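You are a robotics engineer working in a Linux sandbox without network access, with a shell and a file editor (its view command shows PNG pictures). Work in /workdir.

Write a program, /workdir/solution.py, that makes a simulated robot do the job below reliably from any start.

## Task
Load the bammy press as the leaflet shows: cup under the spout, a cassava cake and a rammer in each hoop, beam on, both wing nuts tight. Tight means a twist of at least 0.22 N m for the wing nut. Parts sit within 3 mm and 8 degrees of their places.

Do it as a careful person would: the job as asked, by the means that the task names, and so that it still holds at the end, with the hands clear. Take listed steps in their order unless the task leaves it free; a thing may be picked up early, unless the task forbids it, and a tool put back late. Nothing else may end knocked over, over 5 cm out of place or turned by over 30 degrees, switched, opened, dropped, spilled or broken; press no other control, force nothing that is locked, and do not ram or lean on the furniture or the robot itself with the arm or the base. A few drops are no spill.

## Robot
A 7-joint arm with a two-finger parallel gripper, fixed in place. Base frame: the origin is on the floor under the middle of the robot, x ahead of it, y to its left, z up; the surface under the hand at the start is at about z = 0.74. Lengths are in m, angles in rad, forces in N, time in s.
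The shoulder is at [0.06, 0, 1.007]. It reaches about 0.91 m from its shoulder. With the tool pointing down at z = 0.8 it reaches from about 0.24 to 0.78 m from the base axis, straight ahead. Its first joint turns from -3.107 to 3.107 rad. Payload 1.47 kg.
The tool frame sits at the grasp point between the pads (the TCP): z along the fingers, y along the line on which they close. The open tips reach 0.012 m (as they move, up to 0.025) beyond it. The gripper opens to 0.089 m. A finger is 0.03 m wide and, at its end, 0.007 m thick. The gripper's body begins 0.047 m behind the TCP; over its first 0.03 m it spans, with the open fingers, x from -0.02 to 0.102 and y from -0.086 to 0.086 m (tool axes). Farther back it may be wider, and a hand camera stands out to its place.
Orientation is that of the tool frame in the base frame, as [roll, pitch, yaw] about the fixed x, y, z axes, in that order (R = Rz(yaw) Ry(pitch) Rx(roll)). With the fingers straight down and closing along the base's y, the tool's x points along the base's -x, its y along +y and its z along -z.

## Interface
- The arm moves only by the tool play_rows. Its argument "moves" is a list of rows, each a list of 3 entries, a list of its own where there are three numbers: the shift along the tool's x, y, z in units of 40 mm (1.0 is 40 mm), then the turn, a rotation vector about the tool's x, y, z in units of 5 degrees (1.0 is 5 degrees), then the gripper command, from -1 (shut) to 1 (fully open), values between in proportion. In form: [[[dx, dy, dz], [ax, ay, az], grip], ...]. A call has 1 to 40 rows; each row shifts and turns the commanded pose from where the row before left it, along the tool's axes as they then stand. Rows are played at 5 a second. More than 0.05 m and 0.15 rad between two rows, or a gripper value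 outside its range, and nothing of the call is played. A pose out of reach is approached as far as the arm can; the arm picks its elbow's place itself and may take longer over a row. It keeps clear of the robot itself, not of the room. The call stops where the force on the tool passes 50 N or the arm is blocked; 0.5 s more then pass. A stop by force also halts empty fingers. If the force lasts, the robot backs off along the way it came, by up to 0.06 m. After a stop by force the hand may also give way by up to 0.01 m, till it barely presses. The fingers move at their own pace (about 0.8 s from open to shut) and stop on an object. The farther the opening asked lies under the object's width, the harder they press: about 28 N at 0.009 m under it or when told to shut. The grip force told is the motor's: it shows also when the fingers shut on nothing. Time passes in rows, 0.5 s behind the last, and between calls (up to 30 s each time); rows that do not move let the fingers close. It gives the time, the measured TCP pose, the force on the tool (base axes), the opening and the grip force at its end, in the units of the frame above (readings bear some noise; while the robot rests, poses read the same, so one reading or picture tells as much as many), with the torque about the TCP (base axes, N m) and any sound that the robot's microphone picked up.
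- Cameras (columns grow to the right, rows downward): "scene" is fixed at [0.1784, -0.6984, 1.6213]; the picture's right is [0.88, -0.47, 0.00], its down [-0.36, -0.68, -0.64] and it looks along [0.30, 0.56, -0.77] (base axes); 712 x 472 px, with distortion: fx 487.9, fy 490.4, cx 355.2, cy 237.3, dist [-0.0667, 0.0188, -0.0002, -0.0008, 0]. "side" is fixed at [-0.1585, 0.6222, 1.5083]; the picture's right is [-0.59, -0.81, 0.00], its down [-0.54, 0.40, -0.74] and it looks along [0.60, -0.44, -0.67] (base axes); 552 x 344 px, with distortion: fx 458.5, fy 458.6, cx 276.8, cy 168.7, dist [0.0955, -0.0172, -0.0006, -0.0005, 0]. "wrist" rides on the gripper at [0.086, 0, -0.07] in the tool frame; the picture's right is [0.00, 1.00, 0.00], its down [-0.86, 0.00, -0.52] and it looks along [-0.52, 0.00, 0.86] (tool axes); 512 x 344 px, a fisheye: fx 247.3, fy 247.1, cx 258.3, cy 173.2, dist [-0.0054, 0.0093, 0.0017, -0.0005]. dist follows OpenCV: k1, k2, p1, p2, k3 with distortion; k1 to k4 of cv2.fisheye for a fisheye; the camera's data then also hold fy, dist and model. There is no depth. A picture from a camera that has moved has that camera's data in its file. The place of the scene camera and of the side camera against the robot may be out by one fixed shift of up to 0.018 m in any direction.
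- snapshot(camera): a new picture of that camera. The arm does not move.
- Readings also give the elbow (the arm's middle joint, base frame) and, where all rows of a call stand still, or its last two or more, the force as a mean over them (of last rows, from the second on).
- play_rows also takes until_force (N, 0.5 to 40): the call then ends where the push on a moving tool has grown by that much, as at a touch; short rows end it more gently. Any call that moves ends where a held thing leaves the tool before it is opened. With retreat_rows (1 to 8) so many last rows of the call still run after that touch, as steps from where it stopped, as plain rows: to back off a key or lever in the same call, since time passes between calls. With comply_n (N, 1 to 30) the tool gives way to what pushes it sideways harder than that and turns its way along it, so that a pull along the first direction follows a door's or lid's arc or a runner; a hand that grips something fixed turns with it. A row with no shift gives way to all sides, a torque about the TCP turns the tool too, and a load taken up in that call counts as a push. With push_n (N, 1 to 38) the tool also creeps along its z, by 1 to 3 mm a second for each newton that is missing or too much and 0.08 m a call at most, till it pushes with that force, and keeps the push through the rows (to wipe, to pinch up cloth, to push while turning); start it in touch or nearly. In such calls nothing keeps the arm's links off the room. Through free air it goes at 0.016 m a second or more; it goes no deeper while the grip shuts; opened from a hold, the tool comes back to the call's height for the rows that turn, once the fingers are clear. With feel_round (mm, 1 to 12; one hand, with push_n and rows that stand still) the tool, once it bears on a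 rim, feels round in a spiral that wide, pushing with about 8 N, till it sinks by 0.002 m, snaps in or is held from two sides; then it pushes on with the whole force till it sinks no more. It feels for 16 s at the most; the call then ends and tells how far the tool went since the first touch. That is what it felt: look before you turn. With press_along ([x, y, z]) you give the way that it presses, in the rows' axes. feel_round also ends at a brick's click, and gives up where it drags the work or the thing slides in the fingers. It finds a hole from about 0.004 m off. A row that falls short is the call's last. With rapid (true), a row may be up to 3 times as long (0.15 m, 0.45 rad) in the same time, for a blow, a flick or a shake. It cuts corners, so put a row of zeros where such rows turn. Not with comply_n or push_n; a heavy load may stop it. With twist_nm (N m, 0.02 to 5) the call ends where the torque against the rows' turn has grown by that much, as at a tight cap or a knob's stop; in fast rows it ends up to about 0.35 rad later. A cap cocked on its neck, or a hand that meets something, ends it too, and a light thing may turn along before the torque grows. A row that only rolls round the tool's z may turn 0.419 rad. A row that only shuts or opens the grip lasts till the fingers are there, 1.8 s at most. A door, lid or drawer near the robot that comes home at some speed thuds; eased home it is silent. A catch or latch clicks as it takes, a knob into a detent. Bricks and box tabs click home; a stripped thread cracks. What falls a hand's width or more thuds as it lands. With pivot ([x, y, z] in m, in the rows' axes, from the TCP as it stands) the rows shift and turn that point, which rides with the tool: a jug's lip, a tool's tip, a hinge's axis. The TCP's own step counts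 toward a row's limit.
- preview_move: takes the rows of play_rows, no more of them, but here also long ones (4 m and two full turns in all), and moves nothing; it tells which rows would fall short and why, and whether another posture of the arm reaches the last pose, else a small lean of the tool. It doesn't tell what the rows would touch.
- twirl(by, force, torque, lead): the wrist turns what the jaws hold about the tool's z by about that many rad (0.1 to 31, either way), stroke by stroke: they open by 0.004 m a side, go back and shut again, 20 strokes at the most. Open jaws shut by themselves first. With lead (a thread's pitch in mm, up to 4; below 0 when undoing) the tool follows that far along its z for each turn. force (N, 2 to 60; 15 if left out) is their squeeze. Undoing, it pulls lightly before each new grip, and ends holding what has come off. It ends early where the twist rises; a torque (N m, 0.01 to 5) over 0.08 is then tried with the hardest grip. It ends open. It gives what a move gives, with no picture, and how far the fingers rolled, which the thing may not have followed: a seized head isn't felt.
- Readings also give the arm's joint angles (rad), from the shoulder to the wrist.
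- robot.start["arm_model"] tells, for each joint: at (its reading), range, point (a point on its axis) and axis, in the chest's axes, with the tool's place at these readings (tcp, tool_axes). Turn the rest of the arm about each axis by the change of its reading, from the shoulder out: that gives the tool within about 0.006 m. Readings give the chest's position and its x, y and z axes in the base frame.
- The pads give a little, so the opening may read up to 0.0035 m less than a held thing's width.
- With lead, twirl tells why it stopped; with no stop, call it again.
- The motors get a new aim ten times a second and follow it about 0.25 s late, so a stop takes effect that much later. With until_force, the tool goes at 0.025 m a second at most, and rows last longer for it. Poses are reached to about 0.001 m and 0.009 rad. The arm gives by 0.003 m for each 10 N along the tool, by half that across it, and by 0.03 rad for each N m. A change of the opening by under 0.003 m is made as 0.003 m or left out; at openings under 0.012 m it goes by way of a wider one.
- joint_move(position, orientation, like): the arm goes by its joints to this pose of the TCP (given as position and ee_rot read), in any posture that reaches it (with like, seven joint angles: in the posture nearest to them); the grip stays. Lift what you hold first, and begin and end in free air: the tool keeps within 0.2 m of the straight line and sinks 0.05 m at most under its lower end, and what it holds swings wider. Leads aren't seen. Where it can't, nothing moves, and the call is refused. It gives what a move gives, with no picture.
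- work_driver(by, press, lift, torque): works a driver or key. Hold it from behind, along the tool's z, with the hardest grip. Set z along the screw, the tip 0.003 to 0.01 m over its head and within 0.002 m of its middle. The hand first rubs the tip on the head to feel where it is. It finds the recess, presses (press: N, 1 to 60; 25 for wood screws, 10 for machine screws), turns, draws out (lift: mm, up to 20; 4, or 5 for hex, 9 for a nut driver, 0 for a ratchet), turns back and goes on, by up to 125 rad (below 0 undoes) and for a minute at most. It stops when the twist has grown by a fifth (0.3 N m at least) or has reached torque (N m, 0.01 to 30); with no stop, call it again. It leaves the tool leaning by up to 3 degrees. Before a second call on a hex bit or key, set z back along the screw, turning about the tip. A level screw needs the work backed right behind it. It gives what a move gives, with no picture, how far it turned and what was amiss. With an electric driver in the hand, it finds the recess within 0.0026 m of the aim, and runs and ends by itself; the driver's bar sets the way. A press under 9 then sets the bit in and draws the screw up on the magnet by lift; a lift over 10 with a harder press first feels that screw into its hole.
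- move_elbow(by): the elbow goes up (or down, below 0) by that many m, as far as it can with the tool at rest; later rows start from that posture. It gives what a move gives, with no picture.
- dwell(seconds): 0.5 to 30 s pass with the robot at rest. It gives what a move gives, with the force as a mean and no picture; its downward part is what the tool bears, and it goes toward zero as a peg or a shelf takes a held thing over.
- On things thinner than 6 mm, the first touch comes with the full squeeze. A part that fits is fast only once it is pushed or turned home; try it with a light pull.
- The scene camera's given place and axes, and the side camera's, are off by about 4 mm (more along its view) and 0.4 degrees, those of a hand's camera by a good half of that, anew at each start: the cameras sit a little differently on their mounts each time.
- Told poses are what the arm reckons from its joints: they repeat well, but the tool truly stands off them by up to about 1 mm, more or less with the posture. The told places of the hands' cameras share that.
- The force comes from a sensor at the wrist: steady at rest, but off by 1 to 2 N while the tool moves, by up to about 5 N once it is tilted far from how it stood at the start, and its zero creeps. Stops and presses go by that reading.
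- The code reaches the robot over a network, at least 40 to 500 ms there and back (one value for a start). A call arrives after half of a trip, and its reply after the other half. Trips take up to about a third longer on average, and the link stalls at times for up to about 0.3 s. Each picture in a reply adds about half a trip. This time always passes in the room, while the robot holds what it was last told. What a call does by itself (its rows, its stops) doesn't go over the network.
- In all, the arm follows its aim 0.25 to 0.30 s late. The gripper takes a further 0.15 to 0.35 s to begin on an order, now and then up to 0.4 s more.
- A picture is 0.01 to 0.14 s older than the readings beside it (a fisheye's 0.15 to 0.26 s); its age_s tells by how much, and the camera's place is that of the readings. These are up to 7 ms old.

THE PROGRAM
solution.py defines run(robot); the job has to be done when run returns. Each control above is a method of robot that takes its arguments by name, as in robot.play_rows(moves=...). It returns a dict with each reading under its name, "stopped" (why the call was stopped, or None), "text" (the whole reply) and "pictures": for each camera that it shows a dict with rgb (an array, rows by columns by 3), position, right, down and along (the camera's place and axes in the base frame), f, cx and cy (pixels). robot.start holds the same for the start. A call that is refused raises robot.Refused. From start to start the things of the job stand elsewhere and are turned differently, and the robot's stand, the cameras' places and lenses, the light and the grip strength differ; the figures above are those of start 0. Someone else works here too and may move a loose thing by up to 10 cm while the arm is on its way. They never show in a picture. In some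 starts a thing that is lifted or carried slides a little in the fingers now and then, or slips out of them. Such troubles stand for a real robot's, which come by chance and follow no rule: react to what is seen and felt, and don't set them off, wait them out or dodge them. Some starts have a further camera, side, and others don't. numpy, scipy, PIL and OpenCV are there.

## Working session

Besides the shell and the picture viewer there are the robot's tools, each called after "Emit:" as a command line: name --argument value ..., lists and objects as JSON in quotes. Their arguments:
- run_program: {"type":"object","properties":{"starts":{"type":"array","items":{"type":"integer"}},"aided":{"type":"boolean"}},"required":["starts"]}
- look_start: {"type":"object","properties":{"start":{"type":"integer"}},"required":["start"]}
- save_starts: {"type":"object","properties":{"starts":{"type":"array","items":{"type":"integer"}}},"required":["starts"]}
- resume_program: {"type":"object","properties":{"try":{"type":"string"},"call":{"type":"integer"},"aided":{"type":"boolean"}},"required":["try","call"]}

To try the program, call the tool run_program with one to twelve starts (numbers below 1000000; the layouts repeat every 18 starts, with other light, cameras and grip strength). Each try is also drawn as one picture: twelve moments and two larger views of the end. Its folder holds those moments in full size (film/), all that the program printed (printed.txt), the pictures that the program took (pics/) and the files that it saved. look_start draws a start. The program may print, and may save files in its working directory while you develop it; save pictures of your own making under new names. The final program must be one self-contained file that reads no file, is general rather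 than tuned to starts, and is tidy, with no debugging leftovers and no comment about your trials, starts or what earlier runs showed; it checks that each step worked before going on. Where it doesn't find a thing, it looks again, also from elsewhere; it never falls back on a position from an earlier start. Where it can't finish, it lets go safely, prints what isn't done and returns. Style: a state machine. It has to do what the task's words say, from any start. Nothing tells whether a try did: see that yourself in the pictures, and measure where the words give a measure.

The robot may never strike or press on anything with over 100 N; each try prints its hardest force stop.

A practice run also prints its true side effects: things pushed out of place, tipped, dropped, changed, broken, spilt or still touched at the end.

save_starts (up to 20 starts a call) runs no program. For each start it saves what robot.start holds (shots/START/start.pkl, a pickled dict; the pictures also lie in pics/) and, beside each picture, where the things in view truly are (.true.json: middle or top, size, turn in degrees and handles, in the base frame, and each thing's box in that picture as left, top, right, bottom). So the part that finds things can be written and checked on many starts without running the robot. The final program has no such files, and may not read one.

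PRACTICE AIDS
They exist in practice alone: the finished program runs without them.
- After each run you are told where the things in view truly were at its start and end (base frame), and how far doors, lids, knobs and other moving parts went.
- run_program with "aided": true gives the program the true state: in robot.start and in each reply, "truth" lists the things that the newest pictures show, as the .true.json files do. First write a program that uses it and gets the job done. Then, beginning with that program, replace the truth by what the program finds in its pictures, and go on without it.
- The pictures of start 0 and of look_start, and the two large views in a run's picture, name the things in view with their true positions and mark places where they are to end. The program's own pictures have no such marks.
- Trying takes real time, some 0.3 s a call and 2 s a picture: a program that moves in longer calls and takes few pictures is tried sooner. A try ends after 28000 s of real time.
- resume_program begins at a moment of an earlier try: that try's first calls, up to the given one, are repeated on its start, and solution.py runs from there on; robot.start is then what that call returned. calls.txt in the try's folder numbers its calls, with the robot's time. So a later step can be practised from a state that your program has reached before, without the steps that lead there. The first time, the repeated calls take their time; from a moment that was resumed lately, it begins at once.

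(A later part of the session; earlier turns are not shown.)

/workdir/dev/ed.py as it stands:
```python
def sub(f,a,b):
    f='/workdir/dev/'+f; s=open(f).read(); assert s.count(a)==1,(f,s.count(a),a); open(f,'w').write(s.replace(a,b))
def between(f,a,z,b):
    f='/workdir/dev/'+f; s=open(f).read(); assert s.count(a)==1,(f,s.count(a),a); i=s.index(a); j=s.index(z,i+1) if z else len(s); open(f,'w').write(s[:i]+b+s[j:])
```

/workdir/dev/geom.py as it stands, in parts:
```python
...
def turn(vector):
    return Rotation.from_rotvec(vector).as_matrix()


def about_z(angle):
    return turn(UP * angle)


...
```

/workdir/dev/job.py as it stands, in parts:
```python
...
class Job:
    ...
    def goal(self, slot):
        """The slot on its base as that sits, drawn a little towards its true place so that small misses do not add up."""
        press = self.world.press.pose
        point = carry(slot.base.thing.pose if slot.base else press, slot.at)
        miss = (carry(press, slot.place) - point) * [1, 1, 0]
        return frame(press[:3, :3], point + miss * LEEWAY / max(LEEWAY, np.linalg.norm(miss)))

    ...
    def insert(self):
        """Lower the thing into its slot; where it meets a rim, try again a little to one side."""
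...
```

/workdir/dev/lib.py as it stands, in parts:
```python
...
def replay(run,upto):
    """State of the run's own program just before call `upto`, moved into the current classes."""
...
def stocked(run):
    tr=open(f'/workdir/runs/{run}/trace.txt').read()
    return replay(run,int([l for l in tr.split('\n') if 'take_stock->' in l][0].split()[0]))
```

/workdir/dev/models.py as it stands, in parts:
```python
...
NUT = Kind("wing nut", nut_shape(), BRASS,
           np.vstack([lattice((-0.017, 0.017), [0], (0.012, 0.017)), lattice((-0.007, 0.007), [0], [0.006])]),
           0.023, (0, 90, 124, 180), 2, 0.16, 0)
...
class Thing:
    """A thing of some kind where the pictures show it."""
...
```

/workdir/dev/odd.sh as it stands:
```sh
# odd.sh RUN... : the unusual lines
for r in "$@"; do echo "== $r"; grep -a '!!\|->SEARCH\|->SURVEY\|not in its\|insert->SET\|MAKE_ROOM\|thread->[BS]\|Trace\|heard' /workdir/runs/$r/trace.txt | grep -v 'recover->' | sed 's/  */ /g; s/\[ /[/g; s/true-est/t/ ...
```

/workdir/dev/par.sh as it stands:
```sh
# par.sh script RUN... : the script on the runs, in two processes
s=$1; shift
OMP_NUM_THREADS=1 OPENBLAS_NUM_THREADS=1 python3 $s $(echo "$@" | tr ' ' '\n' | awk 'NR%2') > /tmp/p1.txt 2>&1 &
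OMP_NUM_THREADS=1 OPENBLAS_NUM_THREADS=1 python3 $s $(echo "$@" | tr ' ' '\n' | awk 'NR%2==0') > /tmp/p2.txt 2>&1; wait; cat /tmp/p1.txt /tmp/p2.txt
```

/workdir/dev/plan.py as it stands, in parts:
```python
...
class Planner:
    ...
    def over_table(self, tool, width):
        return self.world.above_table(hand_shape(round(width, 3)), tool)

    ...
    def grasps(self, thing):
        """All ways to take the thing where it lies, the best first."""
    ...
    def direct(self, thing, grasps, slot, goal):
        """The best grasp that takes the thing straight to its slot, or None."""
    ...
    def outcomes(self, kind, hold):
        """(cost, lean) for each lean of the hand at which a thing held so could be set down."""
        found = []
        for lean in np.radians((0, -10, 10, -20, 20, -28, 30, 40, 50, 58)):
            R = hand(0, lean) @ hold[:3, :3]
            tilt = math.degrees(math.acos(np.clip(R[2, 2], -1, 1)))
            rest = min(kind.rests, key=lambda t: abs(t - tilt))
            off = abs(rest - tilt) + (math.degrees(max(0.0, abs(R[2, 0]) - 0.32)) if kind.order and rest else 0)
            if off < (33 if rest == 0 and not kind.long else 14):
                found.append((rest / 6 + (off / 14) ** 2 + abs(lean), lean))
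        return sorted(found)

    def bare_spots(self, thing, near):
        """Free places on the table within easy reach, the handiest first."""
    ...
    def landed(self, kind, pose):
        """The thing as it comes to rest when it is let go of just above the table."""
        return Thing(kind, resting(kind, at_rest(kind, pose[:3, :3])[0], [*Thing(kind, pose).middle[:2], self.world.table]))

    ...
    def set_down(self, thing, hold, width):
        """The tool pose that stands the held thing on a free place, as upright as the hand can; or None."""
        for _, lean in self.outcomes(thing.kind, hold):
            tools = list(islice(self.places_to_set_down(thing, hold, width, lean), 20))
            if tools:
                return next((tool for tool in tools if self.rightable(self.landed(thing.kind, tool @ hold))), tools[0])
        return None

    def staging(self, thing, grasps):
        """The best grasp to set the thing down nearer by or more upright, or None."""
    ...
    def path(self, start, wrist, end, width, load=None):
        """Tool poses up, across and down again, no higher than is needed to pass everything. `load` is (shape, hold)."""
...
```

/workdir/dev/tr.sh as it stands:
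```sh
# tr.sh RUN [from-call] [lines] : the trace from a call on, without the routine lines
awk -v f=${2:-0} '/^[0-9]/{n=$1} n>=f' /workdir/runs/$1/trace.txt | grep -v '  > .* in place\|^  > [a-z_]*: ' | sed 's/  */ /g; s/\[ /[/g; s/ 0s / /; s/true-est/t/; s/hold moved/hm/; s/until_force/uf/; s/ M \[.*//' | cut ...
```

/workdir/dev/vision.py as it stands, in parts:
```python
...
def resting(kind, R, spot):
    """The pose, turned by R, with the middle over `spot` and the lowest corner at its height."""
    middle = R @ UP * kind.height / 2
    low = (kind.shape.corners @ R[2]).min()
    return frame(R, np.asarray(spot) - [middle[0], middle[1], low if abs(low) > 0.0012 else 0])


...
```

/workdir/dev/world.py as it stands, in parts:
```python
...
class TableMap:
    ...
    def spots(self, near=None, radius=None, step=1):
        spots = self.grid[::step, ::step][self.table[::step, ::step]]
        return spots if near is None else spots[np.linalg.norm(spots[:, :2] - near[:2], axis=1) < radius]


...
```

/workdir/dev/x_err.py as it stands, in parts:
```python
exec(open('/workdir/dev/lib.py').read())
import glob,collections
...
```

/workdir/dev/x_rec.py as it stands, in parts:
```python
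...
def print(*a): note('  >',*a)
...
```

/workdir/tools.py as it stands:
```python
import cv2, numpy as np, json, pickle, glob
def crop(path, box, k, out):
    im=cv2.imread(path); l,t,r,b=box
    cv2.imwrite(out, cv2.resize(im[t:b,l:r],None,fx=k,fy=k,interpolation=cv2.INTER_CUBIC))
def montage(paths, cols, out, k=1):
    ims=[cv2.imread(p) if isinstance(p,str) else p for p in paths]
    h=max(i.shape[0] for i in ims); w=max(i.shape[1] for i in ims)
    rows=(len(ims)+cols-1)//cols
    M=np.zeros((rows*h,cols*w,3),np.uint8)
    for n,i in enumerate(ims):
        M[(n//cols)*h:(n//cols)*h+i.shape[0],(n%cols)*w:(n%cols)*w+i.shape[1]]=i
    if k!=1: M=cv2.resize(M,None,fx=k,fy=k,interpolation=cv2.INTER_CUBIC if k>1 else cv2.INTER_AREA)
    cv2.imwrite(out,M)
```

```bash
cd /workdir/dev; python3 x_err.py 035; N=5 sh odd.sh $(cd ../runs; ls -d 035_start* | grep -v 104); n=$(grep -a 'verify->CHOOSE.*beam' ../runs/035_start104/trace.txt | cut -d' ' -f1); sh tr.sh 035_start104 $n 45
```

```text
tilt         n 12 mean [15.  0.] sd [49.75  0.  ]  r>2.5: 1  r>3: 1 max 180.0
board        n 11 mean [-0.    0.49] sd [0.45 0.52]  r>2.5: 0  r>3: 0 max 1.5
beam         n 11 mean [0.5  0.28] sd [0.64 0.63]  r>2.5: 0  r>3: 0 max 1.6
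cup          n 11 mean [-0.16  0.47] sd [0.37 0.46]  r>2.5: 0  r>3: 0 max 1.1
hoop         n 33 mean [0.01 0.59] sd [0.67 0.55]  r>2.5: 0  r>3: 0 max 2.2
hoop-board   n 33 mean [0.01 0.11] sd [0.59 0.5 ]  r>2.5: 0  r>3: 0 max 1.3
cake         n 33 mean [-0.14  0.6 ] sd [0.8  0.88]  r>2.5: 1  r>3: 0 max 2.8
cake-hoop    n 33 mean [-0.15  0.01] sd [0.61 0.72]  r>2.5: 0  r>3: 0 max 1.4
rammer       n 33 mean [0.2 0.9] sd [0.6 0.7]  r>2.5: 2  r>3: 0 max 2.8
rammer-hoop  n 33 mean [0.19 0.31] sd [0.48 0.57]  r>2.5: 0  r>3: 0 max 1.4
== 035_start100
150 p37 bring !! stopped in row 7: the held thing left the tool; the commanded pose is now the measured one
419 p82 set_aside !! stopped in row 4: the held thing left the tool; the commanded pose is now the measured one
584 p96 take !! the fingers missed the wing nut
599 p98 take !! the fingers missed the wing nut
664 p113 take !! stopped in row 3: the held thing left the tool; the commanded pose is now the measured one
== 035_start101
116 p31 approach->SEARCH 2s hoop [488.1 162. 756.9] tilt 0 sc 0.62 | t [85.5 32.2 0.1] tilt 0 style (-10, 0) cost 1.1 di
== 035_start102
216 p49 approach->SEARCH 1s cake [639.3 -272. 749.4] tilt 0 sc 0.77 | t [-67.7 67.4 0.2] tilt 0 style (0, 0) cost 0.0 di
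== 035_start103
== 035_start105
325 p65 approach->SEARCH 1s rammer [658. -292.5 757.5] tilt 0 sc 0.75 | t [80.8 44.6 -0.2] tilt 0 style (0, 0) cost 0.0 
== 035_start106
== 035_start107
189 p45 locate->SEARCH 0s cake [493.7 297.4 749.7] tilt 0 sc 0.82 | t [1.1 0.9 -0. ] tilt 0
445 p85 bring !! stopped in row 15: the held thing left the tool; the commanded pose is now the measured one
== 035_start96
== 035_start97
246 p52 approach->SEARCH 1s cake [740.2 270.3 749.9] tilt 0 sc 0.68 | t [39. -35. -0.6] tilt 0 style (10, 0) cost 0.9 di
== 035_start98
== 035_start99
193 p46 approach->SEARCH 2s cake [586.6 185.1 750. ] tilt 0 sc 0.80 | t [-10.6 -54. -0.3] tilt 0 style (0, 0) cost 0.2 d
464 p95 verify->CHOOSE beam [544.7 -151.3 878.7] tilt 0 sc 0.73 | t [0.7 0.3 -0.3] tilt 0 off goal [0.5 -0. 0. ]
469 p96 locate->APPROACH wing nut [494.3 -373.1 749. ] tilt 90 sc 0.67 | t [0.1 0.1 -0.5] tilt 90
472 p97 approach->TAKE 1s wing nut [494.4 -373.1 749. ] tilt 90 sc 0.64 | t [0.1 0.2 -0.6] tilt 90 style (-10, 1) cost 1.4 direct False
475 p97 take->SET_ASIDE w 0.046 f 28.4
 stop {'uf': 3} short by -0.1 F [0.5, 0.5, 0.1]
480 p97 set_aside->LOCATE 
484 p98 locate->APPROACH wing nut [392.5 -446.1 749. ] tilt 90 sc 0.67 | t [1. 0.1 -0.6] tilt 90
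488 p99 approach->TAKE 1s wing nut [392.8 -446.5 748.9] tilt 90 sc 0.58 | t [0.7 0.6 -0.6] tilt 90 style (-20, 0) cost 1.9 direct False
491 p99 take->SET_ASIDE w 0.0305 f 27.8
496 p99 set_aside->LOCATE 1s 
500 p100 locate->APPROACH 1s wing nut [390.8 -451. 751.2] tilt 0 sc 0.74 | t [-0.3 1. -0.8] tilt 0
505 p101 approach->TAKE wing nut [390.9 -450.8 751.2] tilt 0 sc 0.72 | t [-0.4 0.8 -0.8] tilt 0 style (0, 0) cost 0.1 direct True
 p102 hm [-0.6 0.2 0.7] mm [0. 0. -0.] deg e0.71 0 sc 0.71 | t [0.5 -0.1 0.1] tilt 1
508 p102 take->BRING w 0.046 f 27.5
 ! {'heard': 'thud'}
515 p102 bring !! stopped in row 16: the held thing left the tool; the commanded pose is now the measured one
516 p102 recover->SEARCH 
519 p105 search->LOCATE 2s wing nut [403.3 -172.2 750.8] tilt 180 sc 0.36 | t [0.2 0.3 0.6] tilt 180
531 p106 locate->APPROACH 1s wing nut [403.5 -172.3 750.8] tilt 180 sc 0.58 | t [-0.1 0.3 0.6] tilt 180
534 p107 approach->TAKE wing nut [403.5 -172.3 750.8] tilt 180 sc 0.65 | t [-0.1 0.3 0.7] tilt 180 style (0, 0) cost 2.3 direct False
537 p107 take->SET_ASIDE w 0.0455 f 27.6
542 p107 set_aside->LOCATE 1s 
546 p108 locate->APPROACH wing nut [395.9 -448.5 750.8] tilt 180 sc 0.69 | t [0.4 0.5 0.7] tilt 180
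550 p109 approach->TAKE wing nut [395.9 -448.5 750.8] tilt 180 sc 0.69 | t [0.3 0.5 0.7] tilt 180 style (0, 0) cost 0.2 direct False
553 p109 take->SET_ASIDE w 0.0455 f 27.3
558 p109 set_aside->LOCATE 
562 p110 locate->APPROACH wing nut [396.1 -447.9 750.8] tilt 180 sc 0.69 | t [0.2 -0.1 0.7] tilt 180
566 p111 approach->TAKE wing nut [396.1 -448. 750.8] tilt 180 sc 0.69 | t [0.3 0. 0.6] tilt 180 style (0, 0) cost 0.2 direct False
569 p111 take->SET_ASIDE w 0.046 f 27.6
574 p111 set_aside->LOCATE 
578 p112 locate->APPROACH 1s wing nut [396.4 -448.1 750.8] tilt 180 sc 0.67 | t [-0.1 0.1 0.7] tilt 180
583 p113 approach->TAKE wing nut [396.3 -448.1 750.8] tilt 180 sc 0.66 | t [0.1 0.2 0.7] tilt 180 style (0, 0) cost 0.0 direct False
586 p113 take->SET_ASIDE w 0.0455 f 27.5
591 p113 set_aside->LOCATE 
595 p114 locate->APPROACH wing nut [395.8 -448.7 750.8] tilt 180 sc 0.67 | t [-0.5 0.7 0.7] tilt 180
600 p115 approach->TAKE wing nut [395.7 -448.7 750.8] tilt 180 sc 0.63 | t [-0.3 0.7 0.7] tilt 180 style (0, 0) cost 0.0 direct False
603 p115 take->SET_ASIDE w 0.0455 f 27.9
608 p115 set_aside->LOCATE 
612 p116 locate->APPROACH wing nut [395.7 -448.4 750.8] tilt 180 sc 0.72 | t [-0.4 0.5 1.7] tilt 180
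616 p117 approach->TAKE wing nut [395.7 -448.3 750.8] tilt 180 sc 0.69 | t [-0.3 0.4 1.7] tilt 180 style (0, 0) cost 0.0 direct False
619 p117 take->SET_ASIDE w 0.0455 f 28.1
624 p117 set_aside->LOCATE 
628 p118 locate->APPROACH wing nut [396. -447.6 750.8] tilt 180 sc 0.74 | t [0.3 -0.4 0.7] tilt 180
632 p119 approach->TAKE wing nut [396. -447.6 750.8] tilt 180 sc 0.67 | t [0.3 -0.3 0.6] tilt 180 style (0, 0) cost 0.0 direct False
635 p119 take->SET_ASIDE w 0.046 f 27.6
```

```bash
cd /workdir/dev; cat > x_right.py <<'E'
exec(open('/workdir/dev/lib.py').read())
for arg in sys.argv[1:]:
    run,kname,n=arg.split(':'); kind=globals()[kname]
    job,log,pics=stocked(run); w=job.world; pl=job.planner; rng=np.random.default_rng(3)
    slot=next(s for s in job.slots if s.kind is kind)
    for s in job.slots[:job.slots.index(slot)]:
        w.loose.remove(next(t for t in w.loose if t.kind is s.kind)); s.thing=Thing(s.kind,job.goal(s)); w.placed.append(s.thing)
    t0=next(t for t in w.loose if t.kind is kind); w.loose.remove(t0); base=list(w.loose)
    for tilt in kind.rests[1:]:
        out=[]
        for k in range(int(n)):
            w.loose=list(base); spots=pl.bare_spots(t0,t0.middle); spot=spots[rng.integers(len(spots))]
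            t=Thing(kind,resting(kind,about_z(rng.random()*6.3)@turn([np.radians(tilt),0,0]),spot)); seq=[]
            for step in range(7):
                w.loose=base+[t]; G=pl.grasps(t)
                if pl.direct(t,G,slot,job.goal(slot)): seq.append('OK'); break
                g=pl.staging(t,G)
                if g is None: seq.append('nograsp'); break
                w.loose=list(base); tool=pl.set_down(t,g.hold,g.width)
                if tool is None: seq.append('noplace'); break
                t=pl.landed(kind,tool@g.hold); seq.append('%.0f'%np.degrees(t.tilt))
            out.append(' '.join(seq))
        print(run,kname,tilt,out,flush=True)
E
sh par.sh x_right.py 035_start104:NUT:4 035_start104:CUP:4 035_start104:RAMMER:4 035_start104:HOOP:4 035_start104:CAKE:4
```

```text
035_start104 NUT 90 ['90 0 OK', '0 OK', '0 OK', '0 OK']
035_start104 NUT 124 ['90 0 OK', '90 0 OK', '90 0 OK', '90 0 OK']
035_start104 NUT 180 ['180 180 180 180 180 180 180', '180 180 180 180 180 180 180', '180 180 180 180 180 180 180', '180 180 180 180 180 180 180']
035_start104 RAMMER 108 ['0 OK', '0 OK', '0 OK', '108 0 OK']
035_start104 RAMMER 180 ['108 0 OK', '108 0 OK', '108 0 OK', '108 0 OK']
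035_start104 CAKE 90 ['0 OK', '0 OK', '0 OK', '0 OK']
035_start104 CUP 90 ['0 OK', '0 OK', '0 OK', '0 OK']
035_start104 CUP 180 ['90 0 OK', '90 0 OK', '90 0 OK', '90 0 OK']
035_start104 HOOP 90 ['0 OK', '0 OK', '0 OK', '0 OK']
```

```bash
cd /workdir/dev; cat > /tmp/e.py <<'E'
import sys; sys.path.insert(0,'/workdir/dev')
from ed import *
sub('plan.py','''            if off < (33 if rest == 0 and not kind.long else 14):
''','''            settles = rest == 0 and not kind.long or kind is NUT and 90 < rest < tilt  # it drops onto its foot, or off its wing tips
            if off < (33 if settles else 14):
''')
E
python3 /tmp/e.py; sh par.sh x_right.py 035_start104:NUT:6 035_start100:NUT:6; cat > /tmp/a.py <<'E'
exec(open('/workdir/dev/lib.py').read())
job,log,pics=replay('035_start104',531); pl=job.planner; t=job.thing
G=pl.grasps(t); g=pl.staging(t,G); print(g.style, [(round(c,1),round(np.degrees(l))) for c,l in pl.outcomes(NUT,g.hold)])
tool=pl.set_down(t,g.hold,g.width); p=tool@g.hold; print(np.degrees(Thing(NUT,p).tilt), Thing(NUT,p).bottom-job.world.table, tool[:3,2], pl.over_table(tool,g.width))
E
python3 /tmp/a.py; python3 x_resume.py 035_start104 531 APPROACH
```

```text
035_start104 NUT 90 ['90 0 OK', '0 OK', '0 OK', '0 OK', '0 OK', '90 0 OK']
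035_start104 NUT 124 ['90 0 OK', '90 0 OK', '90 0 OK', '90 0 OK', '90 0 OK', '90 0 OK']
035_start104 NUT 180 ['124 90 0 OK', '124 90 0 OK', '124 90 0 OK', 'nograsp', '124 90 0 OK', '124 90 0 OK']
035_start100 NUT 90 ['0 OK', '0 OK', '0 OK', '0 OK', '90 0 OK', '0 OK']
035_start100 NUT 124 ['90 0 OK', '90 0 OK', '90 0 OK', '90 0 OK', '90 0 OK', '90 0 OK']
035_start100 NUT 180 ['124 90 0 OK', '124 90 0 OK', '124 90 0 OK', '124 90 0 OK', '124 90 0 OK', '124 90 0 OK']
(0, 0) [(np.float64(21.7), 58), (np.float64(21.7), 50), (np.float64(22.7), 40), (np.float64(24.6), 30), (np.float64(25.2), -28), (np.float64(30.0), 0), (np.float64(30.7), -10), (np.float64(30.7), 10)]
140.0 0.00807861473930882 [ 0.3857 -0.5142 -0.766 ] 0.0010000000000000009
call 531 375755
```

Emit:
resume_program --try "035_start104" --call 531 --aided true

```text
start 104: the program ran to its end; ended at 1541 s after 336 calls; force stops 1, the hardest at 56 N; side effects: none; picture: runs/036_start104/film.png
truly, at the start (base frame, m): enamel drip cup middle [0.547, -0.538, 0.76], turned -33.0 degrees; drain board middle [0.339, 0.0, 0.749], turned 97.0 degrees; press beam middle [0.31, -0.343, 0.75], turned -95.0 degrees; steel hoop middle [0.618, 0.113, 0.758], turned -113.0 degrees; cassava cake middle [0.654, 0.015, 0.75], turned -114.0 degrees; wooden rammer middle [0.486, -0.654, 0.758], turned 86.0 degrees; steel hoop middle [0.638, -0.23, 0.758], turned -3.0 degrees; cassava cake middle [0.706, 0.212, 0.75], turned -94.0 degrees; wooden rammer middle [0.394, -0.209, 0.758], turned 43.0 degrees; steel hoop middle [0.637, -0.106, 0.758], turned 176.0 degrees; cassava cake middle [0.54, 0.07, 0.75], turned 159.0 degrees; wooden rammer middle [0.425, -0.502, 0.758], turned 118.0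 degrees; wing nut middle [0.495, -0.372, 0.749], turned 171.0 degrees; wing nut middle [0.649, -0.413, 0.749], turned 30.0 degrees
truly, at the end (base frame, m): enamel drip cup middle [0.482, -0.15, 0.772], turned 7.0 degrees; drain board middle [0.531, -0.15, 0.807], turned -90.0 degrees; press beam middle [0.545, -0.149, 0.879], turned -90.0 degrees; steel hoop middle [0.546, -0.22, 0.83], turned 173.0 degrees; cassava cake middle [0.545, -0.15, 0.822], turned -157.0 degrees; wooden rammer middle [0.546, -0.221, 0.85], turned 116.0 degrees; steel hoop middle [0.545, -0.08, 0.83], turned -50.0 degrees; cassava cake middle [0.545, -0.22, 0.822], turned -152.0 degrees; wooden rammer middle [0.545, -0.15, 0.85], turned 43.0 degrees; steel hoop middle [0.545, -0.15, 0.83], turned 176.0 degrees; cassava cake middle [0.545, -0.08, 0.822], turned 24.0 degrees; wooden rammer middle [0.546, -0.08, 0.85], turned 148.0 degrees; wing nut middle [0.545, -0.275, 0.9], turned -26.0 degrees; wing nut middle [0.545, -0.025, 0.9], turned -135.0 degrees; leaflet middle [0.832, -0.097, 0.873], turned -91.0 degrees
['  > the press is loaded']
```

```bash
cd /workdir/dev; sh tr.sh 036_start104 0 110 | grep -v 'hm \[\|choose\|locate->APP' | cut -c1-135
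```

```text
0 p0 approach !! stopped in row 8: the force on the tool passed its limit at 56 N (the readings are from after the stop); the commanded
2 p0 recover->SURVEY 
4 p11 survey->TAKE_STOCK 
37 p11 take_stock->CHOOSE 11s nut:0.43/90 nut:0.39/180
40 p13 approach->TAKE 1s wing nut [647.9 -413.8 749. ] tilt 90 sc 0.65 | t [0.4 -0.4 -0.6] tilt 90 style (0, 4) cost 2.2 direct False
43 p13 take->SET_ASIDE w 0.046 f 27.5
48 p13 set_aside->LOCATE 1s 
56 p15 approach->TAKE wing nut [389.4 -443.6 751.2] tilt 0 sc 0.70 | t [-0.1 0.4 -0.8] tilt 0 style (0, 0) cost 0.0 direct True
59 p16 take->BRING w 0.046 f 27.9
 stop {'uf': 3} short by 1.0 F [1.1, 0.8, 0.1]
67 p17 insert->START_THREAD 
 stop {'uf': 7} short by -15.0 F [1.8, 1.5, -0.5]
71 p17 start_thread->TIGHTEN 
 stop {'twist_nm': 0.13} short by 0.1 F [-0.3, 0.0, -0.1]
 > wing nut turned to 0.36 N m
75 p17 tighten->VERIFY 
156 p18 verify->CHOOSE wing nut [544.2 -26.2 900.2] tilt 0 sc 0.58 | t [0.2 -0.1 -0.8] tilt 0 off goal [0. 0.1 0. ]
165 p20 approach->TAKE 1s wing nut [403.6 -172.3 750.8] tilt 180 sc 0.65 | t [-0.1 0. 0.8] tilt 180 style (0, 0) cost 2.4 direct False
168 p20 take->SET_ASIDE w 0.0455 f 27.8
173 p20 set_aside !! stopped in row 17: the held thing left the tool; the commanded pose is now the measured one
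174 p20 recover->SEARCH 
177 p23 search->LOCATE 2s wing nut [342.4 -354. 747.7] tilt 124 sc 0.58 | t [0. 0.9 -0.2] tilt 124
191 p25 approach->TAKE 1s wing nut [342.3 -353.9 747.7] tilt 124 sc 0.68 | t [0.1 0.8 -0.3] tilt 124 style (0, 0) cost 0.4 direct False
194 p25 take->SET_ASIDE w 0.046 f 27.8
199 p25 set_aside->LOCATE 
208 p27 approach->TAKE 1s wing nut [398.9 -447.2 748.9] tilt 90 sc 0.64 | t [0.5 -0. -0.4] tilt 90 style (-20, 0) cost 1.7 direct False
211 p27 take->SET_ASIDE w 0.0305 f 27.8
216 p27 set_aside->LOCATE 1s 
225 p29 approach->TAKE 1s wing nut [398.8 -444.1 751.2] tilt 0 sc 0.68 | t [0.6 -0.1 -0.6] tilt 0 style (0, 0) cost 0.1 direct True
228 p30 take->BRING w 0.046 f 27.8
 stop {'uf': 3} short by 3.6 F [0.8, 0.7, 0.7]
236 p31 insert->START_THREAD 
 stop {'uf': 7} short by -15.0 F [0.0, 0.5, -0.9]
240 p31 start_thread->TIGHTEN 
 stop {'twist_nm': 0.13} short by 0.1 F [0.2, 0.6, 0.1]
 > wing nut turned to 0.45 N m
244 p31 tighten->VERIFY 
326 p32 verify->CHOOSE wing nut [544.4 -276.1 900.2] tilt 0 sc 0.55 | t [-0.1 -0.1 -0.6] tilt 0 off goal [0. 0.2 0. ]
330 p33 inspect->FINISH 
 > the press is loaded
333 p34 finish->DONE 
```

```bash
cd /workdir; ls; ls dev; ls runs 2>/dev/null | tail -20
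```

```text
dev
pics
runs
shots
solution.py
start0
tools.py
v
base.py
build.sh
cam0.py
drops.sh
ed.py
final_a.txt
geom.py
head.py
job.py
kin.py
lib.py
models.py
odd.sh
par.sh
plan.py
press.pkl
rig.py
shape.py
tr.sh
vision.py
world.py
x_cake.py
x_col.py
x_cons.py
x_det.py
x_dims.py
x_drops.py
x_e.py
x_err.py
x_find.py
x_fuzz.py
x_hand.py
x_harness.py
x_held.py
x_l.py
x_model0.py
x_nut.py
x_nut2.py
x_nutdet.py
x_ortho.py
x_parts.py
x_parts2.py
x_press.py
x_rec.py
x_resume.py
x_right.py
x_s15.py
x_slide.py
x_stock.py
x_stress.py
x_stress2.py
x_t.py
034_start89
034_start90
034_start91
034_start92
034_start93
034_start94
034_start95
035_start100
035_start101
035_start102
035_start103
035_start104
035_start105
035_start106
035_start107
035_start96
035_start97
035_start98
035_start99
036_start104
```

```bash
cd /workdir/dev; cat x_resume.py; cat lib.py; cat build.sh; cat x_rec.py; wc -l *.py
```

```text
"""x_resume.py RUN LOGINDEX STATE [python run on job] : solution.py that goes on from that moment"""
from lib import *
import lzma,base64,io
run,upto,state=sys.argv[1],int(sys.argv[2]),sys.argv[3]
job,log,pics=replay(run,upto)
job.views=[]; job.sights=[]; job.rig.reading=None; job.world.map.grid=None
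class P(pickle.Pickler):
    def persistent_id(s,o): return o.name if isinstance(o,Kind) else None
b=io.BytesIO(); P(b).dump(job)
os.system('sh build.sh')
s=open('../solution.py').read()
s=s.replace("    rec=Rec(robot); job=Job(rec); instrument(job)\n","""    import lzma,base64,io
    class U(pickle.Unpickler):
        def find_class(s,mod,name): return globals()[name] if mod in('lib','__main__') else super().find_class(mod,name)
        def persistent_load(s,name): return next(k for k in globals().values() if isinstance(k,Kind) and k.name==name)
    rec=Rec(robot); job=U(io.BytesIO(lzma.decompress(base64.b64decode(%r)))).load()
    job.robot=job.rig.robot=rec; job.rig.reading=robot.start
    if 'position' not in robot.start or robot.start['position'] is None: job.rig.wait()
    x, y = np.meshgrid(np.arange(-0.3, 1.05, 0.004), np.arange(-1.0, 1.0, 0.004)); job.world.map.grid=np.stack([x, y, np.full(x.shape, TABLE)], -1)
    %s
    pickle.dump(%r,open('from.pkl','wb'))
    instrument(job)
"""%(base64.b64encode(lzma.compress(b.getvalue())).decode(),sys.argv[4] if len(sys.argv)>4 else '',(run,upto))).replace("        state = State.SURVEY\n        while","        state = State.%s\n        while"%state)
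open('../solution.py','w').write(s)
print('call',sum(not isinstance(r,str) for _,_,r in log[:upto]),len(s))
import sys,os,pickle,time; sys.path.insert(0,'/workdir')
from tools import montage
for _m in ('head','geom','shape','models','vision','world','plan','rig','job'):
    if os.path.exists(f'/workdir/dev/{_m}.py'): exec(compile(open(f'/workdir/dev/{_m}.py').read(),_m+'.py','exec'))
np.set_printoptions(suppress=True,linewidth=170,precision=4)
def load(s,run='014'):
    L=pickle.load(open(f'/workdir/runs/{run}_start{s}/log.pkl','rb')); T={}
    for l in L:
        for t in l['truth'] or []: T[(t['name'],tuple(t['centre']))]=t
    return [l for l in L if l['cam']=='wrist'],list(T.values())
def draw(view,things,k=1,pad=None,screens=(),mask=False):
    im=view.picture['rgb'][:,:,::-1].copy()
    if mask: im[cv2.morphologyEx(view.free.astype(np.uint8),cv2.MORPH_GRADIENT,np.ones((2,2),np.uint8))>0]=(255,0,255)
    uv=np.vstack([np.zeros((0,2))]+[view.outline(t.kind.shape,t.pose,[s for s in screens if s is not t])[1] for t in things]); l=t=0
    if pad is not None and len(uv):
        l,t=np.maximum(uv.min(0).astype(int)-pad,0); r,b=uv.max(0).astype(int)+pad; im=im[t:b,l:r]
    im=cv2.resize(im,None,fx=k,fy=k,interpolation=cv2.INTER_CUBIC)
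    for u in uv: cv2.circle(im,tuple(np.round((u-[l,t]+0.5)*k-0.5).astype(int).tolist()),1 if k>3 else 0,(0,255,0),-1)
    return im
def runlog(run):
    start,log=pickle.load(open(f'/workdir/runs/{run}/log.pkl','rb'))
    pics=[None]; w=start['width']
    for n,(name,kw,r) in enumerate(log):
        if isinstance(r,dict):
            w=r.get('width',w)
            if r.get('pictures'): pics.append(dict(n=n,pic=r['pictures']['wrist'],width=w,truth=r.get('truth'),reading=r))
    return start,log,pics
def label(im,s):
    im=np.ascontiguousarray(im); cv2.putText(im,str(s),(3,14),0,0.5,(0,0,0),3); cv2.putText(im,str(s),(3,14),0,0.5,(0,255,255),1); return im
def show(run,idx,box=None,k=1,cols=3):
    pics=runlog(run)[2]; ims=[]
    for i in idx:
        im=pics[i]['pic']['rgb'][:,:,::-1]
        if box: im=im[box[1]:box[3],box[0]:box[2]]
        ims.append(label(cv2.resize(im,None,fx=k,fy=k,interpolation=cv2.INTER_CUBIC),i))
    montage(ims,cols,'/workdir/v/a.png')
def views_of(run):
    start,log,pics=runlog(run); cam=Camera()
    V=[None]+[View(p['pic'],p['width'],cam) for p in pics[1:19]]
    tm=TableMap(V[1:12],TABLE); cam.grey=tm.grey
    finds=[sharpen(best_views(V[1:12],t.middle,(),4),t,FLAT) for t in sweep(V[1:12],PRESS,tm.spots(step=2),rest_turns(PRESS,[0]))]
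    press=max(finds,key=lambda t:t.score)
    press=fit(V[12:19],press,(0.01,0.01,0.002,0,0,0.03),(),(10,8,6,4,3,2,1.5,1.5),calibrate=True)
    get=lru_cache(None)(lambda i: View(pics[i]['pic'],pics[i]['width'],cam))
    return get,pics,World(tm,press),log
def true_near(p,name,point):
    return min((t for t in p['truth'] if name in t['name']),key=lambda t:np.linalg.norm(np.array(t['centre'])-point))
def fitdims(build,d0,obs,reaches=(3,2,1.5,1.5,1.5),fixed=()):
    """obs: list of [views,pose,slack6,screens]; returns dims and poses"""
    names=[k for k in d0 if k not in fixed]; d=dict(d0); xs=[np.zeros(6) for o in obs]
    def P(o,x):
        piv=frame(p=o[1][:3,3]); return piv@twist(x)@inv(piv)@o[1]
    for reach in reaches:
        S=build(**d); Sd=[build(**{**d,k:d[k]+1e-5}) for k in names]; rows=[];off=[];tr=[]
        for n,(o,x) in enumerate(zip(obs,xs)):
            pose=P(o,x)
            for v in o[0]:
                eye=carry(inv(pose),v.eye); pts=S.contour(eye); keep=~S.hides(eye,pts); keep[keep]=v.shows(carry(pose,pts[keep]),o[3])
                if not keep.any(): continue
                _,uv,nn=v.outline(S,pose,o[3]); J=np.zeros((len(uv),len(names)+6*len(obs)))
                for j,s in enumerate(Sd):
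                    if len(s.points)!=len(S.points): raise Exception('count changed '+names[j])
                    J[:,j]=((v.project(carry(pose,s.contour(eye)[keep]))-uv)*nn).sum(1)/1e-5
                for j in range(6): J[:,len(names)+6*n+j]=((v.project(carry(P(o,x+1e-5*np.eye(6)[j]),pts[keep]))-uv)*nn).sum(1)/1e-5
                a,b=v.nearest_edges(uv,nn,reach); rows.append(J); off.append(a); tr.append(b)
        slack=np.r_[[0.002]*len(names),np.concatenate([o[2] for o in obs])]+1e-9
        J=np.vstack(rows)*slack; off=np.concatenate(off); tr=np.concatenate(tr); x0=np.r_[np.zeros(len(names)),np.concatenate(xs)]/slack; st=0*slack
        for i in range(8):
            w=tr/(1+((off-J@st)/max(0.6,reach*0.7**i))**2)**2; H=J.T@(J*w[:,None])+np.eye(len(slack)); st=np.linalg.solve(H,J.T@(w*off)-x0)
        st=st*slack
        for j,k in enumerate(names): d[k]+=st[j]
        xs=[x+st[len(names)+6*n:][:6] for n,x in enumerate(xs)]
    sd=np.sqrt(np.diag(np.linalg.inv(H)))*slack*0.5
    print('inl %.3f'%(w.sum()/tr.sum()),' '.join('%s=%.2f(%.2f)'%(k,d[k]*1000,sd[j]*1000) for j,k in enumerate(names)))
    return d,[P(o,x) for o,x in zip(obs,xs)]
class Stop(BaseException): pass
class Replay:
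    class Refused(Exception): pass
    def __init__(s,start,log,upto): s.start,s.log,s.i,s.upto=start,log,0,upto
    def __getattr__(s,name):
        def call(**kw):
            if s.i>=s.upto: raise Stop()
            n,k,r=s.log[s.i]; s.i+=1; assert n==name,(s.i-1,n,name)
            if isinstance(r,str): raise s.Refused(r)
            return r
        return call
def replay(run,upto):
    """State of the run's own program just before call `upto`, moved into the current classes."""
    import types,io,contextlib
    cache=f'/workdir/runs/{run}/state{upto}.pkl'
    start,log,pics=runlog(run)
    if not os.path.exists(cache):
        src=open(f'/workdir/runs/{run}/solution.py').read().split('import pickle, time')[0]
        m=types.ModuleType('old'); sys.modules['old']=m; exec(src,m.__dict__)
        job=m.Job(Replay(start,log,upto))
        try:
            with contextlib.redirect_stdout(io.StringIO()): job.run()
        except Stop: pass
        job.robot=job.rig.robot=None
        for v in job.views+job.sights: v.cache={}
        class P(pickle.Pickler):
            def persistent_id(s,o): return o.name if isinstance(o,m.Kind) else None
        P(open(cache,'wb')).dump(job)
    class U(pickle.Unpickler):
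        def find_class(s,mod,name): return globals()[name] if mod=='old' else super().find_class(mod,name)
        def persistent_load(s,name): return next(k for k in globals().values() if isinstance(k,Kind) and k.name==name)
    return U(open(cache,'rb')).load(),log,pics
def stocked(run):
    tr=open(f'/workdir/runs/{run}/trace.txt').read()
    return replay(run,int([l for l in tr.split('\n') if 'take_stock->' in l][0].split()[0]))
cd /workdir/dev
cat head.py geom.py shape.py models.py vision.py world.py plan.py rig.py job.py > ../solution.py
[ "$1" = final ] || cat x_rec.py >> ../solution.py
python -c "import ast;ast.parse(open('/workdir/solution.py').read())"


import pickle, time, traceback
np.set_printoptions(suppress=True,linewidth=200,precision=2)
TRACE=[]
def note(*a): TRACE.append(' '.join(str(x) for x in a))
class Rec:
    def __init__(s,robot): s.robot=robot; s.start=robot.start; s.Refused=robot.Refused; s.log=[]; s.truth=[]; s.last=robot.start; s.npic=0
    def __getattr__(s,name):
        def call(**kw):
            try: r=getattr(s.robot,name)(**kw)
            except s.Refused as e: s.log.append((name,kw,str(e))); raise
            k=dict(r); k.pop('text',None)
            if r.get('pictures'): s.npic+=1
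            s.truth=r.get('truth') or s.truth
            s.log.append((name,kw,k)); s.last=r
            extra={a:r[a] for a in r if any(w in a for w in('sound','hear','reach','short')) }
            if extra: note('      !',extra)
            return r
        return call
def mm(x): return (np.asarray(x)*1000).round(1)
def dpose(a,b): return '%s mm %s deg'%(mm(a[:3,3]-b[:3,3]),np.degrees(Rotation.from_matrix(a[:3,:3]@b[:3,:3].T).as_rotvec()).round(1))
def desc(job,t):
    s='%s %s tilt %.0f sc %.2f'%(t.kind.name,mm(t.middle),np.degrees(t.tilt),t.score)
    T=[(np.linalg.norm(np.array(x['centre'])-t.middle),x) for x in job.robot.truth if t.kind.name.split()[-1] in x['name']]
    if T:
        x=min(T,key=lambda a:a[0])[1]; s+=' | true-est %s tilt %s'%(mm(x['centre']+job.rig.offset-t.middle-(t.pose[:3,1]*-0.0145 if t.kind is BOARD else 0)),x['tilt'])
    return s
def instrument(job):
    rec=job.robot
    def wrap(name):
        f=getattr(job,name)
        def g():
            t0=time.process_time(); n0=len(rec.log)
            try: out=f()
            except Exception as e: note('%d p%d %s !! %s'%(n0,rec.npic,name,e)); raise
            s=''
            if name in('locate','approach','search'): s=desc(job,job.thing)
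            if name=='approach' and job.grasp: s+=' style %s cost %.1f direct %s'%(job.grasp.style,job.grasp.cost,job.direct)
            if name=='take': s='w %s f %s'%(job.rig.width,job.rig.reading['finger_force'])
            if name=='verify' and job.slot.thing: s=desc(job,job.slot.thing)+' off goal %s'%mm(job.slot.thing.pose[:3,3]-job.goal(job.slot)[:3,3])
            if name=='calibrate' and job.world: s='press %s sc %.2f mount %s offset %s leaflet %s %.2f'%(mm(job.world.press.pose[:3,3]),job.world.press.score,dpose(job.rig.camera.mount,np.eye(4)),mm(job.rig.offset),dpose(inv(job.world.press.pose)@job.world.leaflet.pose,np.eye(4)),job.world.leaflet.score)
            if name=='take_stock': s=' '.join('%s:%.2f%s'%(t.kind.name[-4:],t.score,'/%.0f'%np.degrees(t.tilt) if t.tilt>0.01 else '') for t in job.world.loose)
            if name not in('choose','bring') or out.name not in('LOCATE','INSERT'): note('%d p%d %s->%s %.0fs %s'%(n0,rec.npic,name,out.name,time.process_time()-t0,s))
            return out
        setattr(job,name,g)
    for st in State:
        if st.name!='DONE': wrap(st.name.lower())
    hp=globals()['held_pose']
    def held(view,kind,hold):
        h=hp(view,kind,hold)
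        if h is not None:
            t=fit([view],Thing(job.thing.kind,view.tool@h),(0,)*6); note('    p%d hold moved'%rec.npic,dpose(h,job.hold),'e%.2f'%t.edges,desc(job,t)[len(t.kind.name):].split('tilt',1)[1])
        return h
    globals()['held_pose']=held
    cr=job.rig.creep
    def creep(tool,step,**kw):
        r=cr(tool,step,**kw)
        if r: note('    stop',kw,'short by',mm(job.rig.pose[2,3]-tool[2,3]),'F',job.rig.reading['wrist_force'],'M',job.rig.reading['torque'])
        return r
    job.rig.creep=creep
import builtins
def print(*a): note('  >',*a)
def run(robot):
    rec=Rec(robot); job=Job(rec); instrument(job)
    try: job.run()
    except Exception: note(traceback.format_exc()); builtins.print(traceback.format_exc()[-600:])
    open('trace.txt','w').write('\n'.join(TRACE)+'\n')
    pickle.dump((robot.start,rec.log),open('log.pkl','wb'))
    builtins.print([t for t in TRACE if t.startswith('  >')][-1:])
    20 base.py
    19 cam0.py
     4 ed.py
   100 geom.py
    22 head.py
   611 job.py
   100 kin.py
   110 lib.py
   153 models.py
   309 plan.py
   108 rig.py
    94 shape.py
   314 vision.py
   158 world.py
    33 x_cake.py
    28 x_col.py
    19 x_cons.py
    20 x_det.py
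    62 x_dims.py
    17 x_drops.py
   188 x_e.py
    29 x_err.py
    12 x_find.py
    55 x_fuzz.py
     7 x_hand.py
    44 x_harness.py
    16 x_held.py
     9 x_l.py
     1 x_model0.py
    11 x_nut.py
    11 x_nut2.py
    17 x_nutdet.py
     9 x_ortho.py
    14 x_parts.py
    45 x_parts2.py
    21 x_press.py
    70 x_rec.py
    25 x_resume.py
    23 x_right.py
     9 x_s15.py
    14 x_slide.py
    15 x_stock.py
    21 x_stress.py
    28 x_stress2.py
     6 x_t.py
  3001 total
```

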